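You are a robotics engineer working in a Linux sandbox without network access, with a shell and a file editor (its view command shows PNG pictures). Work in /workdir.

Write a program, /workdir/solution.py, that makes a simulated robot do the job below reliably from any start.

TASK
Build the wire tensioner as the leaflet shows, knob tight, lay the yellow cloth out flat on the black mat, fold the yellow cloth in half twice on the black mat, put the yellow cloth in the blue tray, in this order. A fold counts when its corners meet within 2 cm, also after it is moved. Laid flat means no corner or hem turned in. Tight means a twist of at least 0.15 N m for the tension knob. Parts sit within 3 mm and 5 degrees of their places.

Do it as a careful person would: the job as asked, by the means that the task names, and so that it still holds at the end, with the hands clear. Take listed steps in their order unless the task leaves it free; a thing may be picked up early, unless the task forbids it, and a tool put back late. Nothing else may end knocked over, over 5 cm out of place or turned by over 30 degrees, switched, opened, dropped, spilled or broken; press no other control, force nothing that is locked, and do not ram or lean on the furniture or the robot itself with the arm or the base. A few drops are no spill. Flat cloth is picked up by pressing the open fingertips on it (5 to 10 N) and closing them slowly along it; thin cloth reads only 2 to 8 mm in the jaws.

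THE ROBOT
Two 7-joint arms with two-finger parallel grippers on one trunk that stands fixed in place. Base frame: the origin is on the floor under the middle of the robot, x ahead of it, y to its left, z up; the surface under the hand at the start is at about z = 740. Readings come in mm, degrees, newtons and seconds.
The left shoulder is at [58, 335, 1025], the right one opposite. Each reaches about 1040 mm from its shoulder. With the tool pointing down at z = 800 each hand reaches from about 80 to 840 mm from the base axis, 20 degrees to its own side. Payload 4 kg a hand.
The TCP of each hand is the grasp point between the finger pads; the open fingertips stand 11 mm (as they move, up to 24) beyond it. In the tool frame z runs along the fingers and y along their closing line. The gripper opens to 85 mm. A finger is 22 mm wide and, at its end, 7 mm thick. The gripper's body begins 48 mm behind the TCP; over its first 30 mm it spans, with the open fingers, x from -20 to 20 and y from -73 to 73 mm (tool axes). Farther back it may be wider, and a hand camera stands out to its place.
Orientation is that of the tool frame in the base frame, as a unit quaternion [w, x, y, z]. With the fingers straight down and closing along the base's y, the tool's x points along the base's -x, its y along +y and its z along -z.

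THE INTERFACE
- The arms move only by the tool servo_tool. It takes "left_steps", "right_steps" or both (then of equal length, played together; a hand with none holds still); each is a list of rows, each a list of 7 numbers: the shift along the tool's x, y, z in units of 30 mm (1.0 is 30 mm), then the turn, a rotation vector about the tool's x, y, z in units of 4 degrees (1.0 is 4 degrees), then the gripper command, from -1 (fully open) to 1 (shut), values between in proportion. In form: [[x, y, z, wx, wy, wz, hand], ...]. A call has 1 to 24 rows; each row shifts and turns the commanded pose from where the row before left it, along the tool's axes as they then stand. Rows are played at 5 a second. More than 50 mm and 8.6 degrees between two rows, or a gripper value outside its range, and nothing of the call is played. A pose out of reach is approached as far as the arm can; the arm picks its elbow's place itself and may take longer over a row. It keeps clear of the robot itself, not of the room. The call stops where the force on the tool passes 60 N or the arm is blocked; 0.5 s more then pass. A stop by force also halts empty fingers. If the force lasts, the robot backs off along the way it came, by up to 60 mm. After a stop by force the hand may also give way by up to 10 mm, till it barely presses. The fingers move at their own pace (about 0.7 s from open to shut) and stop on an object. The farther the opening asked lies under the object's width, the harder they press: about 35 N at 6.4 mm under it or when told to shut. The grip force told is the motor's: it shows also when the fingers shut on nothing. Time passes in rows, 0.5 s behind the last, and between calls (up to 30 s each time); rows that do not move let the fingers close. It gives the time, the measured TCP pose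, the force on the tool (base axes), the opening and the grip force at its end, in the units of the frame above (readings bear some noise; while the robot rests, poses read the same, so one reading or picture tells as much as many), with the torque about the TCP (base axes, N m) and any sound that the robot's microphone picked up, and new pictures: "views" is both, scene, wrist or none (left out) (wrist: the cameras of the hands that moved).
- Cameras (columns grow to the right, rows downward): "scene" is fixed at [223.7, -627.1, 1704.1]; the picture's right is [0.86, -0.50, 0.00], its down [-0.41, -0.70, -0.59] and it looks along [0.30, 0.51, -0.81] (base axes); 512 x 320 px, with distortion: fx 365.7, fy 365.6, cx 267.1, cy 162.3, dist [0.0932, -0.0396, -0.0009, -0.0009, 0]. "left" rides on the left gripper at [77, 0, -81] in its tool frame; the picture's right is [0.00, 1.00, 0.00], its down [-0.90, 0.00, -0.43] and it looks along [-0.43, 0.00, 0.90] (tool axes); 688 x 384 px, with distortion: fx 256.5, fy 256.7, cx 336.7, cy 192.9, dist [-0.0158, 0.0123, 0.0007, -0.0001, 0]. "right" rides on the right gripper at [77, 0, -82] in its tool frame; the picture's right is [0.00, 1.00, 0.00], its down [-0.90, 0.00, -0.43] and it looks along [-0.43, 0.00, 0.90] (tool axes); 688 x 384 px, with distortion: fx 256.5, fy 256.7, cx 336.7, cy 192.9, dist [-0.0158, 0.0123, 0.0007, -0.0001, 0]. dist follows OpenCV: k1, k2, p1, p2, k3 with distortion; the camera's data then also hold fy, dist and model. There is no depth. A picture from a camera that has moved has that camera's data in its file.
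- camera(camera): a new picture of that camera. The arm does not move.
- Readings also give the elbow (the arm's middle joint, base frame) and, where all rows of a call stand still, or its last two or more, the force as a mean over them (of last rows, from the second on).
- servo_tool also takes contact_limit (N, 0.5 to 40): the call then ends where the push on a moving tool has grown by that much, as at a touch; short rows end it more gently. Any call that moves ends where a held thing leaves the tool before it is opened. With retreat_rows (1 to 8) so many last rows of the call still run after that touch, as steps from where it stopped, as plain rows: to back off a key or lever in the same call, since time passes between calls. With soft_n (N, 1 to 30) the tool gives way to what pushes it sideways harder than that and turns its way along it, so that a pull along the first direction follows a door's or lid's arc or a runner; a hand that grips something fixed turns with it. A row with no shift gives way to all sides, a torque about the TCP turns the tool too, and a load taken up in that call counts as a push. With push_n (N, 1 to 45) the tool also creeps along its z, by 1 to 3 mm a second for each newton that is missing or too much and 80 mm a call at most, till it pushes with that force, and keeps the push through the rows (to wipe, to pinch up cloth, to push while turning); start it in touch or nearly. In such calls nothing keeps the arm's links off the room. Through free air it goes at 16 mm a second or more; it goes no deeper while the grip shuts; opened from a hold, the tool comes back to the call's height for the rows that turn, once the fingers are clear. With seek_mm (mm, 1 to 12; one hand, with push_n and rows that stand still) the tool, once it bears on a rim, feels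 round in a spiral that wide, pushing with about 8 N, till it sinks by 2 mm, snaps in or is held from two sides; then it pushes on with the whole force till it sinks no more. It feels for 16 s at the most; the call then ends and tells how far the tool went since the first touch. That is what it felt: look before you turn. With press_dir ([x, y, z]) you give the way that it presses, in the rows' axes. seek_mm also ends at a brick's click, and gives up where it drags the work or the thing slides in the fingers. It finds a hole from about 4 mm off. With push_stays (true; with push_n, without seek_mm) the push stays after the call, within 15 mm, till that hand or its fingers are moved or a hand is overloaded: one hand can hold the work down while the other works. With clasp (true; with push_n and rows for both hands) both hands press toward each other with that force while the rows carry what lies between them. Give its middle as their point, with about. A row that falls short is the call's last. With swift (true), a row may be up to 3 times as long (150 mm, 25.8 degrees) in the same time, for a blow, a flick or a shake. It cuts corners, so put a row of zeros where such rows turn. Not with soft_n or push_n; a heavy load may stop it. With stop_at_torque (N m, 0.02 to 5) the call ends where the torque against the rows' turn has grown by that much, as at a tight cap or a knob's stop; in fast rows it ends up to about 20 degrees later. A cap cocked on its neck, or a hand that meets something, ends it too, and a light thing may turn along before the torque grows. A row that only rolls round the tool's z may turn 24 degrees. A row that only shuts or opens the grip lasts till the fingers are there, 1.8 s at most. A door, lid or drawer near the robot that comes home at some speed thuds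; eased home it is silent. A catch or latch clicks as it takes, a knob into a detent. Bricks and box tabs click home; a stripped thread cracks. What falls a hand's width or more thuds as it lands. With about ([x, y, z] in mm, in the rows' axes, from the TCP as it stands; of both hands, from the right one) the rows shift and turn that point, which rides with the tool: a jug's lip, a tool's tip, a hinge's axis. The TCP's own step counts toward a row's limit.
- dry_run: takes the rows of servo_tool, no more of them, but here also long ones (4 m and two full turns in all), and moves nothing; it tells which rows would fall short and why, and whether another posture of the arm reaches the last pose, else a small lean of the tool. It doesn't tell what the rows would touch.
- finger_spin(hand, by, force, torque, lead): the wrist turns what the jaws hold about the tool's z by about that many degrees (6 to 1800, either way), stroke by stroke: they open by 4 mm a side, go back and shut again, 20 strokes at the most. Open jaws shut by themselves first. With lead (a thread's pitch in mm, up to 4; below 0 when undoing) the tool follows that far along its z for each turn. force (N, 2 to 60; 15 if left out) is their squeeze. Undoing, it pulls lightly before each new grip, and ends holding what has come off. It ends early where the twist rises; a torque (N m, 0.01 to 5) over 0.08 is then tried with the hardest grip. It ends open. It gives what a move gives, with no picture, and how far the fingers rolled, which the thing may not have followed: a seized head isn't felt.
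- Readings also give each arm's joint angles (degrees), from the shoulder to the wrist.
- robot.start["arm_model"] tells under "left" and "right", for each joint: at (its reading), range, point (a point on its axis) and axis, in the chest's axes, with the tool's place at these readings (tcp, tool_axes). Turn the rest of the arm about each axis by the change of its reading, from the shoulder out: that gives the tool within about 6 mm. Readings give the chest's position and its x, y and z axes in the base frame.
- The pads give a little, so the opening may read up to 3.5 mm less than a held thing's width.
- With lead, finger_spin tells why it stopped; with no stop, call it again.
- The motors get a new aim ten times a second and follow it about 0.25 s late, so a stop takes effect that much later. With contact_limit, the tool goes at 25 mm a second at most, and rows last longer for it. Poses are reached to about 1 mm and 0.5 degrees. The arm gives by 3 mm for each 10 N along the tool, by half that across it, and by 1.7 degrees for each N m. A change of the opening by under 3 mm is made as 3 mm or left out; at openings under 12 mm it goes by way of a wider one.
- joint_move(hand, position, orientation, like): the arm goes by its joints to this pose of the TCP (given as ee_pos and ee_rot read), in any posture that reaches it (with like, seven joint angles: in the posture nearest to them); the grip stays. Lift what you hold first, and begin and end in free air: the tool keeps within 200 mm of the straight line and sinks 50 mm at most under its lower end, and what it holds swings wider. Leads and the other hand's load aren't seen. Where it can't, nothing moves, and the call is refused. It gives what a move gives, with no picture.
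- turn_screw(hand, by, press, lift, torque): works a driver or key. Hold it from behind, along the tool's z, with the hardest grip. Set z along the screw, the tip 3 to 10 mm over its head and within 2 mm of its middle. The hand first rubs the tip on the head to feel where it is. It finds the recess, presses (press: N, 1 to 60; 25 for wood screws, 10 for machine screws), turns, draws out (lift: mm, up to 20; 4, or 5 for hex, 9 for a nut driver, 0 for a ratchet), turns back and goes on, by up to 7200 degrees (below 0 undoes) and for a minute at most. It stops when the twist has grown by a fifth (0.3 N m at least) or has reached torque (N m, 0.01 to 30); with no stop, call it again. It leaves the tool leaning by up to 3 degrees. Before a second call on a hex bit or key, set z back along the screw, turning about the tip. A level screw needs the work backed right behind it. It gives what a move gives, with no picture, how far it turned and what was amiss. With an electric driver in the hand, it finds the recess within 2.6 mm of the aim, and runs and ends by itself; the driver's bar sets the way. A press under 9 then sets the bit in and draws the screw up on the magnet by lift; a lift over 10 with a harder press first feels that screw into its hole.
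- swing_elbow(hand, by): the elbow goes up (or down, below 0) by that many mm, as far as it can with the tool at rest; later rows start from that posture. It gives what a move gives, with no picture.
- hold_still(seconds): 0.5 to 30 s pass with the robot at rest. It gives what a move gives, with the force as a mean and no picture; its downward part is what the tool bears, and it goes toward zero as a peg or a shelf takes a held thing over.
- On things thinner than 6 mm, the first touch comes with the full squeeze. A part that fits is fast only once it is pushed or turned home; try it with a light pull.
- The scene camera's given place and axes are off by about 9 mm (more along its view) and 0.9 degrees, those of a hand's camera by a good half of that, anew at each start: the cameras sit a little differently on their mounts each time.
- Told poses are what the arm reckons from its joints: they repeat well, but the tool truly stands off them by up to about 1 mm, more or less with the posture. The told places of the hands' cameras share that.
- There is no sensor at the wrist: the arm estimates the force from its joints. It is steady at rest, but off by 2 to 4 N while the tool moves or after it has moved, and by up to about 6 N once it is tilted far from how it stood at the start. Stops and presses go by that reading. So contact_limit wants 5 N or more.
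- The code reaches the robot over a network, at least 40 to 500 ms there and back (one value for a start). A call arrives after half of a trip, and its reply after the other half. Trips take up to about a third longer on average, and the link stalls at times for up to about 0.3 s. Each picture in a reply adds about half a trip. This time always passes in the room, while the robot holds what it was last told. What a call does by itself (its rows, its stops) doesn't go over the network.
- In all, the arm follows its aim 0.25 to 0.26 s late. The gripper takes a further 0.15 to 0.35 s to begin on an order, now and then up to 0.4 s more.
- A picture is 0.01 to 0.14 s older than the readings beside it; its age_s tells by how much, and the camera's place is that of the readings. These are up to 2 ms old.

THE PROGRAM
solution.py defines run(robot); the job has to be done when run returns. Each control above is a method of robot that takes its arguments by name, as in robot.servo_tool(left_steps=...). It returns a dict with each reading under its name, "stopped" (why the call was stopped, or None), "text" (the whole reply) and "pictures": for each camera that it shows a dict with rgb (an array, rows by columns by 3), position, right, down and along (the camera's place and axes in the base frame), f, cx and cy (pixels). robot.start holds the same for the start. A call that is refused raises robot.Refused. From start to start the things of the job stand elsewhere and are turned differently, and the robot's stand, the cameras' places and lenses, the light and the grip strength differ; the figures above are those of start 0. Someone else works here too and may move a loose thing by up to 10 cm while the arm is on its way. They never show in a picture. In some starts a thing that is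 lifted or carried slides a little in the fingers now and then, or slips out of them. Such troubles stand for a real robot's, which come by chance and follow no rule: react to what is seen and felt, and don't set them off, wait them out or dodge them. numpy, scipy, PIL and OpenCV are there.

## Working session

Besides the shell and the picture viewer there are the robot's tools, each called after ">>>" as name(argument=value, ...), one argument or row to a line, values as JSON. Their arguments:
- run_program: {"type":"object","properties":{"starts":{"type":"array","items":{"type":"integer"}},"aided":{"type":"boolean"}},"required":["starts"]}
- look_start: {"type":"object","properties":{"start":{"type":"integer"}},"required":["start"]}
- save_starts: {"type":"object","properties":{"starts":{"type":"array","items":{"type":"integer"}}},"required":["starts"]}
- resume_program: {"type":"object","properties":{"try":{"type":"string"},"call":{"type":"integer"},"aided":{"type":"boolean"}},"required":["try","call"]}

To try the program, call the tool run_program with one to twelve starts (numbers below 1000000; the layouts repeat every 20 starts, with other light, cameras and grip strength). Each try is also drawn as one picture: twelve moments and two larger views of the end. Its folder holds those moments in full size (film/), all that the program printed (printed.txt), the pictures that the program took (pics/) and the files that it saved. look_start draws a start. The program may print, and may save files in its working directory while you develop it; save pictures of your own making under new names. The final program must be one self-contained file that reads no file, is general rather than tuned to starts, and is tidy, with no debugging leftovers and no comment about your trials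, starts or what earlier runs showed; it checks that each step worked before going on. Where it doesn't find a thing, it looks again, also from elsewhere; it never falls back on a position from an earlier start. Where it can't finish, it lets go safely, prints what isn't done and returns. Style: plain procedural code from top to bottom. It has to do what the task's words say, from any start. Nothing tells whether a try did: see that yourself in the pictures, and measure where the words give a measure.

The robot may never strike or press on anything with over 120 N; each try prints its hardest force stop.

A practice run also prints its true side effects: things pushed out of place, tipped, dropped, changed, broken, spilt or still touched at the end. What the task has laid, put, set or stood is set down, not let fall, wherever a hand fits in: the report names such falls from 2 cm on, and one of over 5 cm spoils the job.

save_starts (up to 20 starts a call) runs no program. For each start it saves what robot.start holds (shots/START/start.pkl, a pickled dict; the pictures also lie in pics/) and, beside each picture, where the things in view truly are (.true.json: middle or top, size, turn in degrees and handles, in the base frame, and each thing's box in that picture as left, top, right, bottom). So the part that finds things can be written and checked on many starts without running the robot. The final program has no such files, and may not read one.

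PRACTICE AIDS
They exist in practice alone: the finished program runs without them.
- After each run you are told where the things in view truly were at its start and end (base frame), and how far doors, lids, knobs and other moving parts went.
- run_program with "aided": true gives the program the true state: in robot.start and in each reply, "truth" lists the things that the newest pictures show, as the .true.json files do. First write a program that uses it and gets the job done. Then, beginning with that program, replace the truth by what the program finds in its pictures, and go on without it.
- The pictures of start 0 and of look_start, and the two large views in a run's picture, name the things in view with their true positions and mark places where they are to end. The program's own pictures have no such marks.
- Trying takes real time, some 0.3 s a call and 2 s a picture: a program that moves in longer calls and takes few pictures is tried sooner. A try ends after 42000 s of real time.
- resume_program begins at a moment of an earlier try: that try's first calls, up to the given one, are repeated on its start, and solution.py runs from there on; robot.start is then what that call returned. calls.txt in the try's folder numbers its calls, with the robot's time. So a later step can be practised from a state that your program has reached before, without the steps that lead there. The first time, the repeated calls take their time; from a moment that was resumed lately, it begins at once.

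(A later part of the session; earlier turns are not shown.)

View /workdir/tmp/m.png

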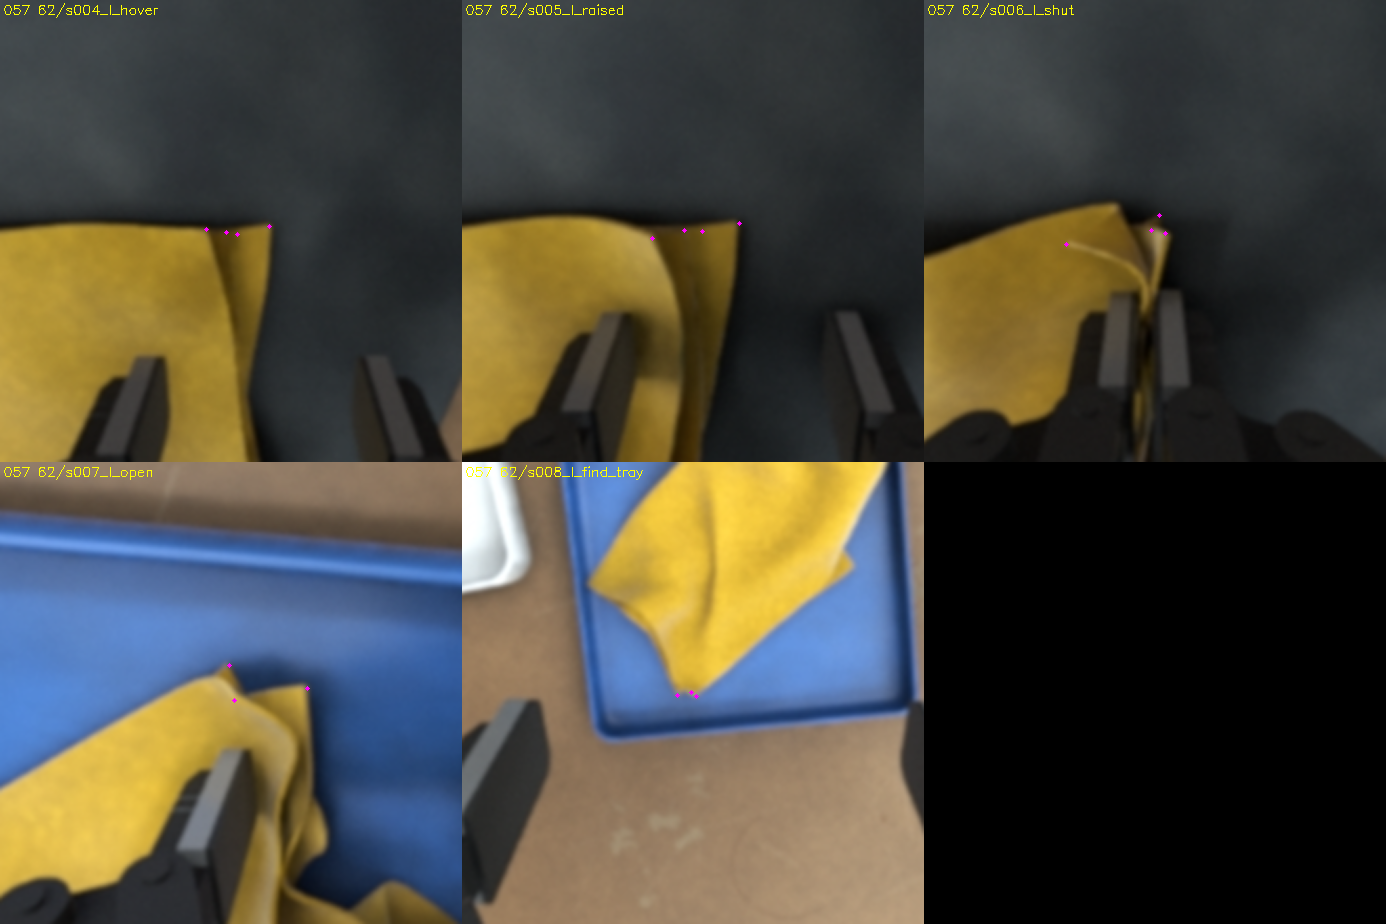

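```bash
cd /workdir/dev && wc -l p*.py && cat p1_core.py
```

```text
  372 p1_core.py
  156 p2_survey.py
  147 p3_parts.py
  363 p4_tensioner.py
  132 p5_cloth.py
  422 p6_handling.py
  262 p7_fold.py
   18 pk.py
 1872 total
"""Build the wire tensioner, lay the cloth out flat, fold it twice and put it in the tray.

Lengths are in mm, angles in degrees and forces in newtons, all in the base frame.
A pose is [x, y, z, yaw, lean about x, lean about y]; all angles zero is fingers straight down.
"""
import cv2
import numpy as np
from scipy import ndimage
from scipy.optimize import least_squares
from scipy.spatial.transform import Rotation

HANDS = ("left", "right")
SIDE = {"left": 1, "right": -1}
DOWN = np.diag([-1.0, 1.0, -1.0])
CAMERA_OFFSET = 77.0
SHOULDER = {hand: np.array([58.0, 335.0 * SIDE[hand], 1025.0]) for hand in HANDS}
WRIST_BEHIND_TCP, WRIST_REACH = 338.0, 738.0

bot = None
arm = {hand: {"pose": np.zeros(6), "grip": -1.0, "mount": np.zeros(6)} for hand in HANDS}
world = {"table": 740.0, "mat_z": 742.0, "wood": np.array([130.0, 90.0, 55.0]), "parts": [], "foot": None,
         "rims": np.zeros((0, 2)), "last held": []}


class Trouble(Exception):
    """A step that could not be done."""


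# ---------------------------------------------------------------- geometry

def unit(v):
    v = np.asarray(v, float)
    return v / max(np.linalg.norm(v), 1e-9)


def heading(angle):
    return np.array([np.cos(np.radians(angle)), np.sin(np.radians(angle))])


def bearing(v):
    return float(np.degrees(np.arctan2(v[1], v[0])))


def wrap(angle, period=360.0):
    return (angle + period / 2) % period - period / 2


def distance(a, b):
    return float(np.linalg.norm(np.asarray(a, float)[:2] - np.asarray(b, float)[:2]))


def pose_at(xy, z, yaw, lean=(0.0, 0.0)):
    return np.array([xy[0], xy[1], z, yaw, lean[0], lean[1]], float)


def lean_toward(direction, angle):
    """The lean that swings the fingertips toward a level direction."""
    d = unit(direction[:2])
    return angle * np.array([d[1], -d[0]])


def axes_of(pose):
    lean = Rotation.from_rotvec([pose[4], pose[5], 0.0], degrees=True)
    return (lean * Rotation.from_euler("z", pose[3], degrees=True)).as_matrix() @ DOWN


def pose_from(position, axes, near_yaw):
    lean = lean_toward(axes[:, 2], np.degrees(np.arccos(np.clip(-axes[2, 2], -1, 1))))
    upright = Rotation.from_rotvec([*-lean, 0.0], degrees=True).as_matrix() @ axes
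    return pose_at(position, position[2], near_yaw + wrap(bearing(-upright[:, 0]) - near_yaw), lean)


def tip_reach(gap):
    """How far the fingertips stand beyond the TCP at this opening."""
    return float(np.interp(gap, [0, 17, 25, 34, 42, 55, 68, 85], [24.3, 24.5, 24.2, 23.3, 22.5, 20.1, 17, 11]))


def grip_for(gap):
    return float(np.clip(1 - gap / 42.5, -1, 1))


def middle_yaw(hand, xy):
    """The yaw in the middle of the wrist's range at this place."""
    return bearing(xy[:2] - SHOULDER[hand][:2]) + 165 * SIDE[hand]


def wrist_yaws(hand, xy, yaw, period=180.0):
    """The yaws, a period apart, that the wrist reaches at this place; the nearest to its present one first."""
    middle = middle_yaw(hand, xy)
    options = np.arange(middle - 150 + (yaw - middle + 150) % period, middle + 150, period)
    return sorted(options, key=lambda option: abs(option - arm[hand]["pose"][3]))


def reaches(hand, pose):
    return np.linalg.norm(pose[:3] - WRIST_BEHIND_TCP * axes_of(pose)[:, 2] - SHOULDER[hand]) < WRIST_REACH


def tip_pose(hand, xy, height, yaw, level=False, lean=(0.0, 0.0)):
    """The pose that holds the shut fingertips this high over the mat, pointing down or as little outward as the reach asks.

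    If level, the tool leans only about its closing line, so that both fingertips stay equally high."""
    outward = xy[:2] - SHOULDER[hand][:2]
    if level:
        outward = heading(yaw) * np.copysign(1, heading(yaw) @ outward)
    for angle in range(0, 26 if level else 56, 2):
        pose = pose_at(xy, world["mat_z"] + height + 0.18 * angle + 0.14 * np.hypot(*lean), yaw, lean_toward(outward, angle) + lean)
        pose[:3] -= tip_reach(0) * axes_of(pose)[:, 2]
        if reaches(hand, pose):
            break
    return pose


# ---------------------------------------------------------------- motion

def note(reply):
    """Keep the readings of a reply."""
    for hand in HANDS:
        if hand + "_ee_pos" in reply:
            state, position = arm[hand], reply[hand + "_ee_pos"]
            state["joints"] = np.array(reply[hand + "_joint angles"], float)
            wound = middle_yaw(hand, position) - SIDE[hand] * state["joints"][6]
            w, x, y, z = reply[hand + "_ee_rot"]
            state["pose"] = pose_from(position, Rotation.from_quat([x, y, z, w]).as_matrix(), wound)
            state["gap"] = reply[hand + "_finger_gap"]
            state["squeeze"] = reply[hand + "_gripper_force"]
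            state["force"] = np.array(reply.get(hand + "_mean force", reply[hand + "_force"]), float)
            state["torque"] = np.array(reply[hand + "_ft_torque"], float)
    return reply


def row_between(a, b, grip):
    axes = axes_of(a)
    turn = Rotation.from_matrix(axes.T @ axes_of(b)).as_rotvec(degrees=True)
    return [float(v) for v in (*(axes.T @ (b[:3] - a[:3]) / 30), *(turn / 4), grip)]


def plan(paths, step):
    """Cut the hands' paths (equally many poses each) into equally many short steps."""
    tracks = {hand: [arm[hand]["pose"]] for hand in paths}
    for goals in zip(*paths.values()):
        moves = [np.asarray(goal, float) - tracks[hand][-1] for hand, goal in zip(paths, goals)]
        count = max(max(np.linalg.norm(m[:3]) / step, (abs(m[3]) + np.hypot(m[4], m[5])) / 8.3) for m in moves)
        count = max(1, int(np.ceil(count)))
        for hand, m in zip(paths, moves):
            start = tracks[hand][-1]
            tracks[hand] += [start + m * (k + 1) / count for k in range(count)]
    return tracks


def follow(paths, step=40.0, **options):
    """Move the hands along their paths together. Returns why the motion stopped, or None."""
    tracks = plan(paths, step)
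    count = len(next(iter(tracks.values()))) - 1
    for first in range(0, count, 24):
        last = min(first + 24, count)
        steps = {}
        for hand, track in tracks.items():
            steps[hand + "_steps"] = [row_between(track[k], track[k + 1], arm[hand]["grip"]) for k in range(first, last)]
        reply = note(bot.servo_tool(**steps, **options))
        if reply["stopped"]:
            return reply["stopped"]
    return None


def miss(hand, pose):
    """How far the hand is from a pose, a degree counted as a millimetre."""
    return float(np.linalg.norm(arm[hand]["pose"] - pose))


def move(paths, step=40.0, within=4.0):
    """Move the hands through free air and make sure that they arrive. Returns whether they did."""
    ends = {hand: path[-1:] for hand, path in paths.items()}
    stopped = follow(paths, step)
    for _ in range(3):
        if stopped or all(miss(hand, ends[hand][0]) <= within for hand in paths):
            break
        stopped = follow(ends, step)
    return all(miss(hand, ends[hand][0]) <= max(within, 2.0) for hand in paths)


def go(hand, *path, **options):
    return move({hand: path}, **options)


def lower(hand, pose, step, limit):
    """Move toward a pose till the hand bears on something, going on after stops that were no touch. Returns whether it does."""
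    for _ in range(4):
        before = arm[hand]["pose"].copy()
        if not follow({hand: [pose]}, step, contact_limit=limit):
            return False
        if miss(hand, before) < 2.5 or miss(hand, pose) < 5:
            break
    return True


def at_height(hand, z):
    pose = arm[hand]["pose"].copy()
    pose[2] = z
    return pose


def travel(hand, pose, height, **options):
    """Rise to at least this height, cross over and come down to the pose."""
    path = [at_height(hand, height)] if arm[hand]["pose"][2] < height - 3 else []
    if pose[2] < height:
        path.append(pose_at(pose, height, pose[3], pose[4:]))
    return go(hand, *path, pose, **options)


def cross_over(poses, height, **options):
    """The same for several hands at once."""
    paths = {}
    for hand, pose in poses.items():
        paths[hand] = [at_height(hand, max(height, arm[hand]["pose"][2])), pose_at(pose, max(height, pose[2]), pose[3], pose[4:]), pose]
    return move(paths, **options)


def set_jaws(gaps, rows=1, **options):
    """Bring the jaws to these openings, evenly over so many rows."""
    steps = {}
    for hand, gap in gaps.items():
        grips = np.linspace(arm[hand]["grip"], grip_for(gap), rows + 1)[1:]
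        steps[hand + "_steps"] = [[0.0] * 6 + [float(g)] for g in grips]
        arm[hand]["grip"] = grip_for(gap)
    return note(bot.servo_tool(**steps, **options))


def hold(hand, rows, **options):
    """Rows that stand still, for the options that press or feel."""
    return note(bot.servo_tool(**{hand + "_steps": [[0.0] * 6 + [arm[hand]["grip"]]] * rows}, **options))


def roll(hand, angle, step, **options):
    """Turn the hand about its own axis, clockwise as seen from behind it. Returns why it stopped, or None."""
    count = int(np.ceil(abs(angle) / step))
    rows = [[0.0] * 5 + [float(angle / count / 4), arm[hand]["grip"]]] * count
    return note(bot.servo_tool(**{hand + "_steps": rows}, **options))["stopped"]


def rest(seconds=0.5):
    return note(bot.hold_still(seconds=seconds))


def park_pose(hand):
    return pose_at([380, 430 * SIDE[hand]], 1060, 90 * SIDE[hand])


def reset_posture(hand):
    """Bring the arm by its joints to its parking pose, elbow up and wrist well inside its range."""
    pose = park_pose(hand)
    x, y, z, w = Rotation.from_matrix(axes_of(pose)).as_quat()
    note(bot.joint_move(hand=hand, position=[float(v) for v in pose[:3]], orientation=[w, x, y, z],
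                        like=[-35, 12, -25, 98, 5, 72, 85]))


def contorted(hand):
    """Whether the wrist or the elbow has swung over to its other side."""
    joints = arm[hand]["joints"]
    return joints[5] < 20 or abs(joints[4]) > 80 or abs(joints[2]) > 100


def park(hand):
    if not travel(hand, park_pose(hand), 960, step=48, within=15) or contorted(hand):
        log("posture", hand, arm[hand]["joints"], arm[hand]["pose"])
        reset_posture(hand)


def feel_surface(hand, xy):
    """The height of the bare surface here, by a touch with the shut fingers."""
    yaw = arm[hand]["pose"][3]
    arm[hand]["grip"] = 1.0
    travel(hand, pose_at(xy, world["table"] + 45, yaw), 900)
    if not follow({hand: [pose_at(xy, world["table"] + 5, yaw)]}, 2.5, contact_limit=7):
        raise Trouble("no surface under the hand")
    return arm[hand]["pose"][2] - tip_reach(0)


# ---------------------------------------------------------------- cameras

def shoot(hand):
    """A picture from a hand's camera, with the pose and opening that the hand had."""
    picture = dict(bot.camera(camera=hand)["pictures"][hand], hand=hand, gap=arm[hand]["gap"])
    offset, turn = arm[hand]["camera"]
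    axes = np.column_stack([picture["right"], picture["down"], picture["along"]]) @ turn.T
    picture["pose"] = pose_from(picture["position"] - axes @ offset, axes, arm[hand]["pose"][3])
    return picture


def note_cameras(reply):
    """Keep where each camera is meant to sit in its tool's frame."""
    for hand in HANDS:
        picture, pose = reply["pictures"][hand], arm[hand]["pose"]
        seen_axes = np.column_stack([picture["right"], picture["down"], picture["along"]])
        arm[hand]["camera"] = (axes_of(pose).T @ (picture["position"] - pose[:3]), axes_of(pose).T @ seen_axes)


def camera_frame(picture, mount=None):
    """The camera's place and its axes (as columns), corrected for how it sits on its mount."""
    mount = arm[picture["hand"]]["mount"] if mount is None else mount
    axes = np.column_stack([picture["right"], picture["down"], picture["along"]])
    return picture["position"] + axes @ mount[:3], axes @ Rotation.from_rotvec(mount[3:], degrees=True).as_matrix()


def project(picture, points, mount=None):
    place, axes = camera_frame(picture, mount)
    seen = (np.asarray(points, float) - place) @ axes
    depth = np.maximum(seen[..., 2], 1.0)
    x, y = np.clip(seen[..., 0] / depth, -2, 2), np.clip(seen[..., 1] / depth, -2, 2)
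    k1, k2, p1, p2, k3 = picture["dist"]
    r2 = x * x + y * y
    scale = 1 + r2 * (k1 + r2 * (k2 + r2 * k3))
    u = x * scale + 2 * p1 * x * y + p2 * (r2 + 2 * x * x)
    v = y * scale + p1 * (r2 + 2 * y * y) + 2 * p2 * x * y
    return np.stack([picture["f"] * u + picture["cx"], picture["fy"] * v + picture["cy"]], -1)


def rays(picture, pixels, mount=None):
    """The camera's place and the directions in which it sees these pixels."""
    place, axes = camera_frame(picture, mount)
    lens = np.array([[picture["f"], 0, picture["cx"]], [0, picture["fy"], picture["cy"]], [0, 0, 1]])
    flat = cv2.undistortPoints(np.asarray(pixels, float).reshape(-1, 1, 2), lens, np.asarray(picture["dist"], float))
    return place, np.column_stack([flat.reshape(-1, 2), np.ones(len(flat))]) @ axes.T


def on_level(picture, pixels, z, mount=None):
    place, directions = rays(picture, pixels, mount)
    return place + directions * ((z - place[2]) / directions[:, 2])[:, None]


def with_z(points, z):
    points = np.asarray(points, float)
    return np.concatenate([points[..., :2], np.full(points.shape[:-1] + (1,), float(z))], -1)


def sample(image, pixels):
    pixels = np.asarray(pixels, np.float32)
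    grid = pixels.reshape(-1, pixels.shape[-2], 2)
    values = cv2.remap(image, grid[..., 0], grid[..., 1], cv2.INTER_LINEAR)
    return values.reshape(pixels.shape[:-1] + image.shape[2:])


def clear_of_fingers(picture):
    """1 where the hand's own fingers do not hide the picture."""
    height, width = picture["rgb"].shape[:2]
    mask = np.ones((height, width), np.float32)
    half = picture["gap"] / 2
    for side in (-1, 1):
        outline = [(half * 1.85 - 24, 196 + half * 0.6), (half * 2.15 + 42, 196 + half * 0.6),
                   (half * 3.3 + 70, 255 + half * 1.1), (half * 3.0 + 240, 345 + half * 0.4),
                   (half * 3.0 + 240, height), (half * 1.85 - 24, height)]
        cv2.fillPoly(mask, [np.int32([(picture["cx"] + side * u, v) for u, v in outline])], 0)
    mask[-32:, 200:-200] = 0
    mask[[0, -1]] = 0
    mask[:, [0, -1]] = 0
    return mask


def top_view(picture, centre, half, z, scale=1.0):
    """The level z seen from straight above: rows run along x, columns along y, scale mm apart.

    Returns the colours, where they are valid, and the place of the first pixel."""
    offsets = np.arange(-half, half + scale / 2, scale)
    grid = np.stack(np.meshgrid(centre[0] + offsets, centre[1] + offsets, indexing="ij"), -1)
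    pixels = project(picture, with_z(grid, z))
    return sample(picture["rgb"].astype(np.float32), pixels), sample(clear_of_fingers(picture), pixels) > 0.99, grid[0, 0]


def viewing_pose(xy, height, yaw, back=0.0):
    """The pose that holds the camera this high straight over a place, the tool tipped back by so much."""
    pose = pose_at(xy, height, yaw, lean_toward(heading(yaw), -back))
    pose[:3] -= axes_of(pose) @ [CAMERA_OFFSET, 0, -81]
    return pose
```

```bash
cd /workdir/dev && cat p7_fold.py
```

```text
# ---------------------------------------------------------------- folding the cloth

FACE_DEPTH, STRIP_TURN, SHEAR = 28.0, 10.0, -5.0


def finger_pose(xy, height, gap, yaw, lean, toward):
    """The pose with the inner edge of the fingertip that lies toward this side this high over a place."""
    pose = pose_at(xy, world["mat_z"] + height, yaw, lean)
    axes = axes_of(pose)
    pose[:3] -= tip_reach(gap) * axes[:, 2] + gap / 2 * axes[:, 1] * np.sign(axes[:2, 1] @ toward)
    return pose


def work_jaws(hand, pose_for, gaps):
    """Take the jaws through these openings, the hand at the pose that goes with each."""
    track = [arm[hand]["pose"], *map(pose_for, gaps)]
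    arm[hand]["grip"] = grip_for(gaps[-1])
    note(bot.servo_tool(**{hand + "_steps": [row_between(a, b, grip_for(gap)) for a, b, gap in zip(track, track[1:], gaps)]}))


def take_folded_edge(hand, edge, inward, depth, yaw):
    """Set one fingertip on the cloth and sweep its folded edge up against it with the other. Returns whether it is held."""
    spot, lean, gap = edge + depth * inward, lean_toward(inward, 4), depth + 22
    arm[hand]["grip"] = grip_for(gap)
    if not travel(hand, finger_pose(spot, 40, gap, yaw, lean, inward), over_stud(), step=48):
        return False
    lower(hand, finger_pose(spot, 2, gap, yaw, lean, inward), 5, 8)
    sweep_jaws({hand: {"gap": gap, "share": 1.0, "line": bearing(inward), "yaw": yaw}}, False, 7)
    return gripping([hand])


def slide_off(hands, way):
    """Open the tilted jaws, the lower fingers staying where they are, and draw them back from the cloth."""
    steps = {}
    for hand in hands:
        upward = float(np.sign(axes_of(arm[hand]["pose"])[:2, 1] @ -way))
        rows = [(upward * 4, 0, 10), (upward * 4, 0, 18), (upward * 4, 0, 26)] + [(0, 0, 26)] * 2 + [(0, -8, 26)] * 8
        steps[hand + "_steps"] = [[0.0, y / 30, z / 30, 0.0, 0.0, 0.0, grip_for(gap)] for y, z, gap in rows]
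        arm[hand]["grip"] = grip_for(26)
    note(bot.servo_tool(**steps))


def corners_to_fold(outline):
    """The flat cloth's corners, named as they will lie once its long sides run from right to left."""
    return np.roll(corners_of(outline), int(full_sides(outline)[0] == LONG_SIDE), 0)


def shear_of(corners):
    """How far the far hem lies to the left of the near one."""
    return (corners[1:3].mean(0) - corners[[0, 3]].mean(0)) @ unit(corners[2:].sum(0) - corners[:2].sum(0))


def square_up(outline):
    """Stretch the flat cloth along a diagonal till it has the slight shear with which its layers will meet. Returns its outline."""
    spring = 4.0
    for _ in range(5):
        corners = corners_to_fold(outline)
        excess = shear_of(corners) - SHEAR
        log("shear", round(shear_of(corners), 1), round(spring, 1), round(tshear(), 1), *flatness())
        if abs(excess) < 2.5:
            break
        ends = sorted(corners[[3, 1]] if excess > 0 else corners[[2, 0]], key=lambda end: -end[1])
        outward = unit(ends[0] - ends[1])
        press_and_draw({hand: end - 20 * SIDE[hand] * outward for hand, end in zip(HANDS, ends)},
                       {hand: (0.375 * abs(excess) + spring) * SIDE[hand] * outward for hand in HANDS})
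        outline = look_at_mat()
        tlog("VIEW")
        if outline is None:
            break
        spring = np.clip(spring + 0.3 * np.sign(excess) * (shear_of(corners_to_fold(outline)) - SHEAR), 1, 14)
    return outline


def first_fold(outline):
    """Pinch up the middles of the short hems and trail the doubled cloth down, its crease toward the robot."""
    corners = corners_to_fold(outline)
    middles = {"left": corners[2:].mean(0), "right": corners[:2].mean(0)}
    across = unit(middles["left"] - middles["right"])
    along = heading(bearing(across) - 90)
    pinches = {hand: dict(pinch_from(middle - 10 * SIDE[hand] * across - PINCH_GAP / 2 * along, along, 0.5),
                          yaw=90 * SIDE[hand] + bearing(along)) for hand, middle in middles.items()}
    if not pinch_up(pinches):
        return False
    _, half, _, yaws = held_pair()
    way, hanging, (mat_x, mat_y) = heading(180 + STRIP_TURN), SHORT_SIDE / 2 - 17, world["mat"]["middle"]
    right_end = min(max(mat_y - 190, world["foot"]["middle"][1] + 90), mat_y + 185 - LONG_SIDE)
    end = np.array([max(440, mat_x - 140), right_end + LONG_SIDE / 2])
    stations = [pair_poses(end - back * way, half + 4, STRIP_TURN, height, yaws, height < 50, lean_toward(way, -tilt))
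                for back, height, tilt in ((hanging + 30, hanging - 12, 12), (65, 45, 25), (30, 16, 25), (0, 5, 25))]
    if not lift_pair(end - (hanging + 100) * way, STRIP_TURN, hanging + 18, 4):
        return False
    tsee("hang")
    if not carry(stations, 22):
        return False
    slide_off(HANDS, way)
    return True


def end_view(middle, outward):
    return viewing_pose(middle + 110 * outward, world["table"] + 270, bearing(outward), 45)


def look_at_end(hand, middle, outward):
    """Look from outside at the end of the doubled cloth on this hand's side. Returns its far and near corners, or None."""
    arm[hand]["grip"] = -1.0
    travel(hand, end_view(middle, outward), over_stud(), step=48, within=15)
    outline = cloth_in([shoot(hand)], middle, 150)
    if outline is None:
        return None
    far = heading(bearing(outward) - 90 * SIDE[hand])
    return [outline[np.argmax(outline @ (outward + side * far))] for side in (1, -1)]


def raise_left_end(corners, along):
    """Raise the crease's left end with the right hand and take the hem that follows it by its faces with the left one.

    The left hand takes it this far from its free corner. Returns whether it holds it alone."""
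    free, creased = corners[2:]
    width, far = distance(free, creased), unit(free - creased)
    inward = heading(bearing(far) - 90)
    yaw = bearing(far) - 270
    top, height = creased + 0.35 * width * far + 22 * inward, 122
    raised = tip_pose("right", top + 12 * inward, height, yaw, lean=lean_toward(far, 25) + lean_toward(inward, -20))
    park("left")
    if not (take_folded_edge("right", creased + 12 * inward, far, 22, yaw) and carry([{"right": raised}], 12)):
        return False
    seen = look_at_end("left", free - 30 * far - 20 * inward, -inward)
    tlog("raised")
    if seen is None or distance(seen[0], free) > 70:
        return False
    corner = with_z(seen[0], world["mat_z"] + 3)
    hem = unit(with_z(top, world["mat_z"] + height) - corner)
    fingers = unit([*inward, -0.65])
    sag = unit(np.cross(fingers, hem))
    log("hem", corner, top, sag)
    axes = np.column_stack([np.cross(sag, fingers), sag, fingers])

    def pose_for(gap, depth=FACE_DEPTH):
        return pose_from(corner + along * hem + 7 * sag + (depth - tip_reach(gap)) * fingers, axes, 45)

    arm["left"]["grip"] = grip_for(70)
    if not (go("left", pose_for(70, -65), pose_for(70, -30)) and go("left", pose_for(70), step=8)):
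        log("under missed", pose_for(70), arm["left"]["pose"], arm["left"]["joints"])
        return False
    shoot("left", "under")
    work_jaws("left", pose_for, [60, 50, 40, 30, 20, 10, 0, 0, 0])
    shoot("left", "shut")
    if not gripping(HANDS):
        return False
    set_jaws({"right": 30})
    go("right", at_height("right", arm["right"]["pose"][2] + 60))
    return True


def second_fold(outline):
    """Turn the left half of the doubled cloth over onto the right half, hem on hem."""
    corners = corners_of(outline)
    along, span = 0.47 * distance(*corners[2:]), distance(*corners[1:3]) - 2 * FACE_DEPTH
    if not raise_left_end(corners, along):
        return False
    creased, free = corners[:2]
    far = unit(free - creased)
    way, middle = heading(bearing(far) - 90), (free + creased) / 2
    park("right")
    goal = free - along * far - FACE_DEPTH * way
    if not carry([{"left": tip_pose("left", goal - back * span * way, height, bearing(far), lean=lean_toward(way, lean))}
                  for back, height, lean in ((0.85, 60, 0), (0.68, 72, -30), (0.42, 98, -30), (0.24, 88, -15))], 15):
        return False
    seen = look_at_end("right", middle - 20 * way, way)
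    tlog("over"); log("end", seen)
    if seen is None or abs(distance(*seen) - distance(free, creased)) > 20:
        return False
    far = unit(seen[0] - seen[1])
    way, yaw = heading(bearing(far) - 90), bearing(far)
    goal, lean = seen[0] - (along - 8) * far - (FACE_DEPTH + 9) * way, lean_toward(way, LAND)
    if LAND < -20: park("right")
    if not carry([{"left": tip_pose("left", goal - back * way, height, yaw, lean=lean)} for back, height in ((15, 40), (0, 11 if LAND > -20 else 8))], 10):
        return False
    tsee("end", "left"); log("lean", arm["left"]["pose"])
    if LAND < -20:
        slide_off(["left"], way)
        return True
    work_jaws("left", lambda gap: finger_pose(goal, 15, gap, yaw, lean, -way), [10, 20, 30, 40, 40])
    go("left", *(finger_pose(goal + on * way, height, 40, yaw, lean, -way) for on, height in ((20, 27), (25, 70))), step=10)
    return True


def move_packet(outline, end, way, stations):
    """Let the packet hang from its second crease and trail it down, the left hand going through these stations.

    Each is a distance before the end, a height over the mat less or more than the hanging length, and a tilt."""
    corners = corners_of(outline)
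    crease, inward = corners[2:].mean(0), heading(bearing(corners[2] - corners[3]) - 90)
    yaw = bearing(-inward) + 90
    if not take_folded_edge("left", crease, inward, CREASE_DEPTH, yaw):
        return False
    log("crease gap", arm["left"]["gap"])
    poses = [tip_pose("left", crease + on * inward, height, yaw) for on, height in ((35, 50), (60, 110), (80, 160))]
    if not carry([{"left": pose} for pose in poses], 15):
        return False
    shoot("right", "hanging"); tlog("hung")
    poses = [tip_pose("left", end - back * way, height, bearing(way) + 90, lean=lean_toward(way, -tilt)) for back, height, tilt in stations]
    if not carry([{"left": pose} for pose in poses], 15):
        return False
    tsee("laid", "left")
    slide_off(["left"], way)
    return True


def is_folded(outline, sides, play):
    """Whether the outline is a rectangle of this depth and width on the mat, so that no layer stands out from the others."""
    if outline is None:
        return False
    excess = sides_of(outline) - np.tile(sides, 2)
    log("folded?", excess, round(area_of(outline) / np.prod(sides), 3), round(deepest_dent(outline), 1), corners_show(outline, 9))
    return np.all(np.abs(excess) < np.tile(play, 2)) and abs(area_of(outline) / np.prod(sides) - 1) < 0.12


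# ---------------------------------------------------------------- putting the cloth in the tray

TRAY_SIDES, TRAY_RIM, TRAY_FLOOR = np.array([220.0, 240.0]), 25.0, 4.0


def tray_in(picture, centre, half):
    """The blue tray's rim in this picture, or None."""
    rgb, valid, origin = top_view(picture, centre, half, world["table"] + TRAY_RIM, 2.0)
    red, green, blue = np.moveaxis(np.log(blur(rgb, 0.8) + 4), -1, 0)
    labels, count = ndimage.label(closed(opened(valid & (blue - red > 0.3) & (blue - green > 0.11), 1), 3))
    for label in range(1, count + 1):
        tray = rectangle_of(labels == label, origin, 2.0)
        if np.abs(np.sort(tray["sides"]) - TRAY_SIDES).max() < 25:
            return tray
    return None


def find_tray():
    """Look over the table for the blue tray, and then at it from straight above. Returns it and that picture."""
    arm["left"]["grip"] = -1.0
    for spot in ((-60, 380), (60, 480), (-140, 500), (60, 280), (0, 600)):
        xy = world["mat"]["middle"] + spot
        for _ in range(3):
            travel("left", viewing_pose(xy, world["table"] + 400, 90, 20), over_stud(), step=48, within=15)
            picture = shoot("left")
            tray = tray_in(picture, xy, 360)
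            log("tray", tray)
            if tray is None:
                break
            if distance(tray["middle"], xy) < 50:
                return tray, picture
            xy = tray["middle"]
    raise Trouble("the blue tray was not found")


def put_in_tray(outline):
    """Let the packet hang from its second crease and trail it over the tray's rim onto its floor."""
    park("right")
    tray, _ = find_tray()
    way = heading(90 + tray["yaw"])
    stations = ((250, 150, 0), (170, 138, 5), (120, 115, 15), (75, 80, 25), (35, 42, 25), (15, 18, 25), (0, 9, 25))
    return move_packet(outline, tray["middle"] + 62 * way, way, stations)
```

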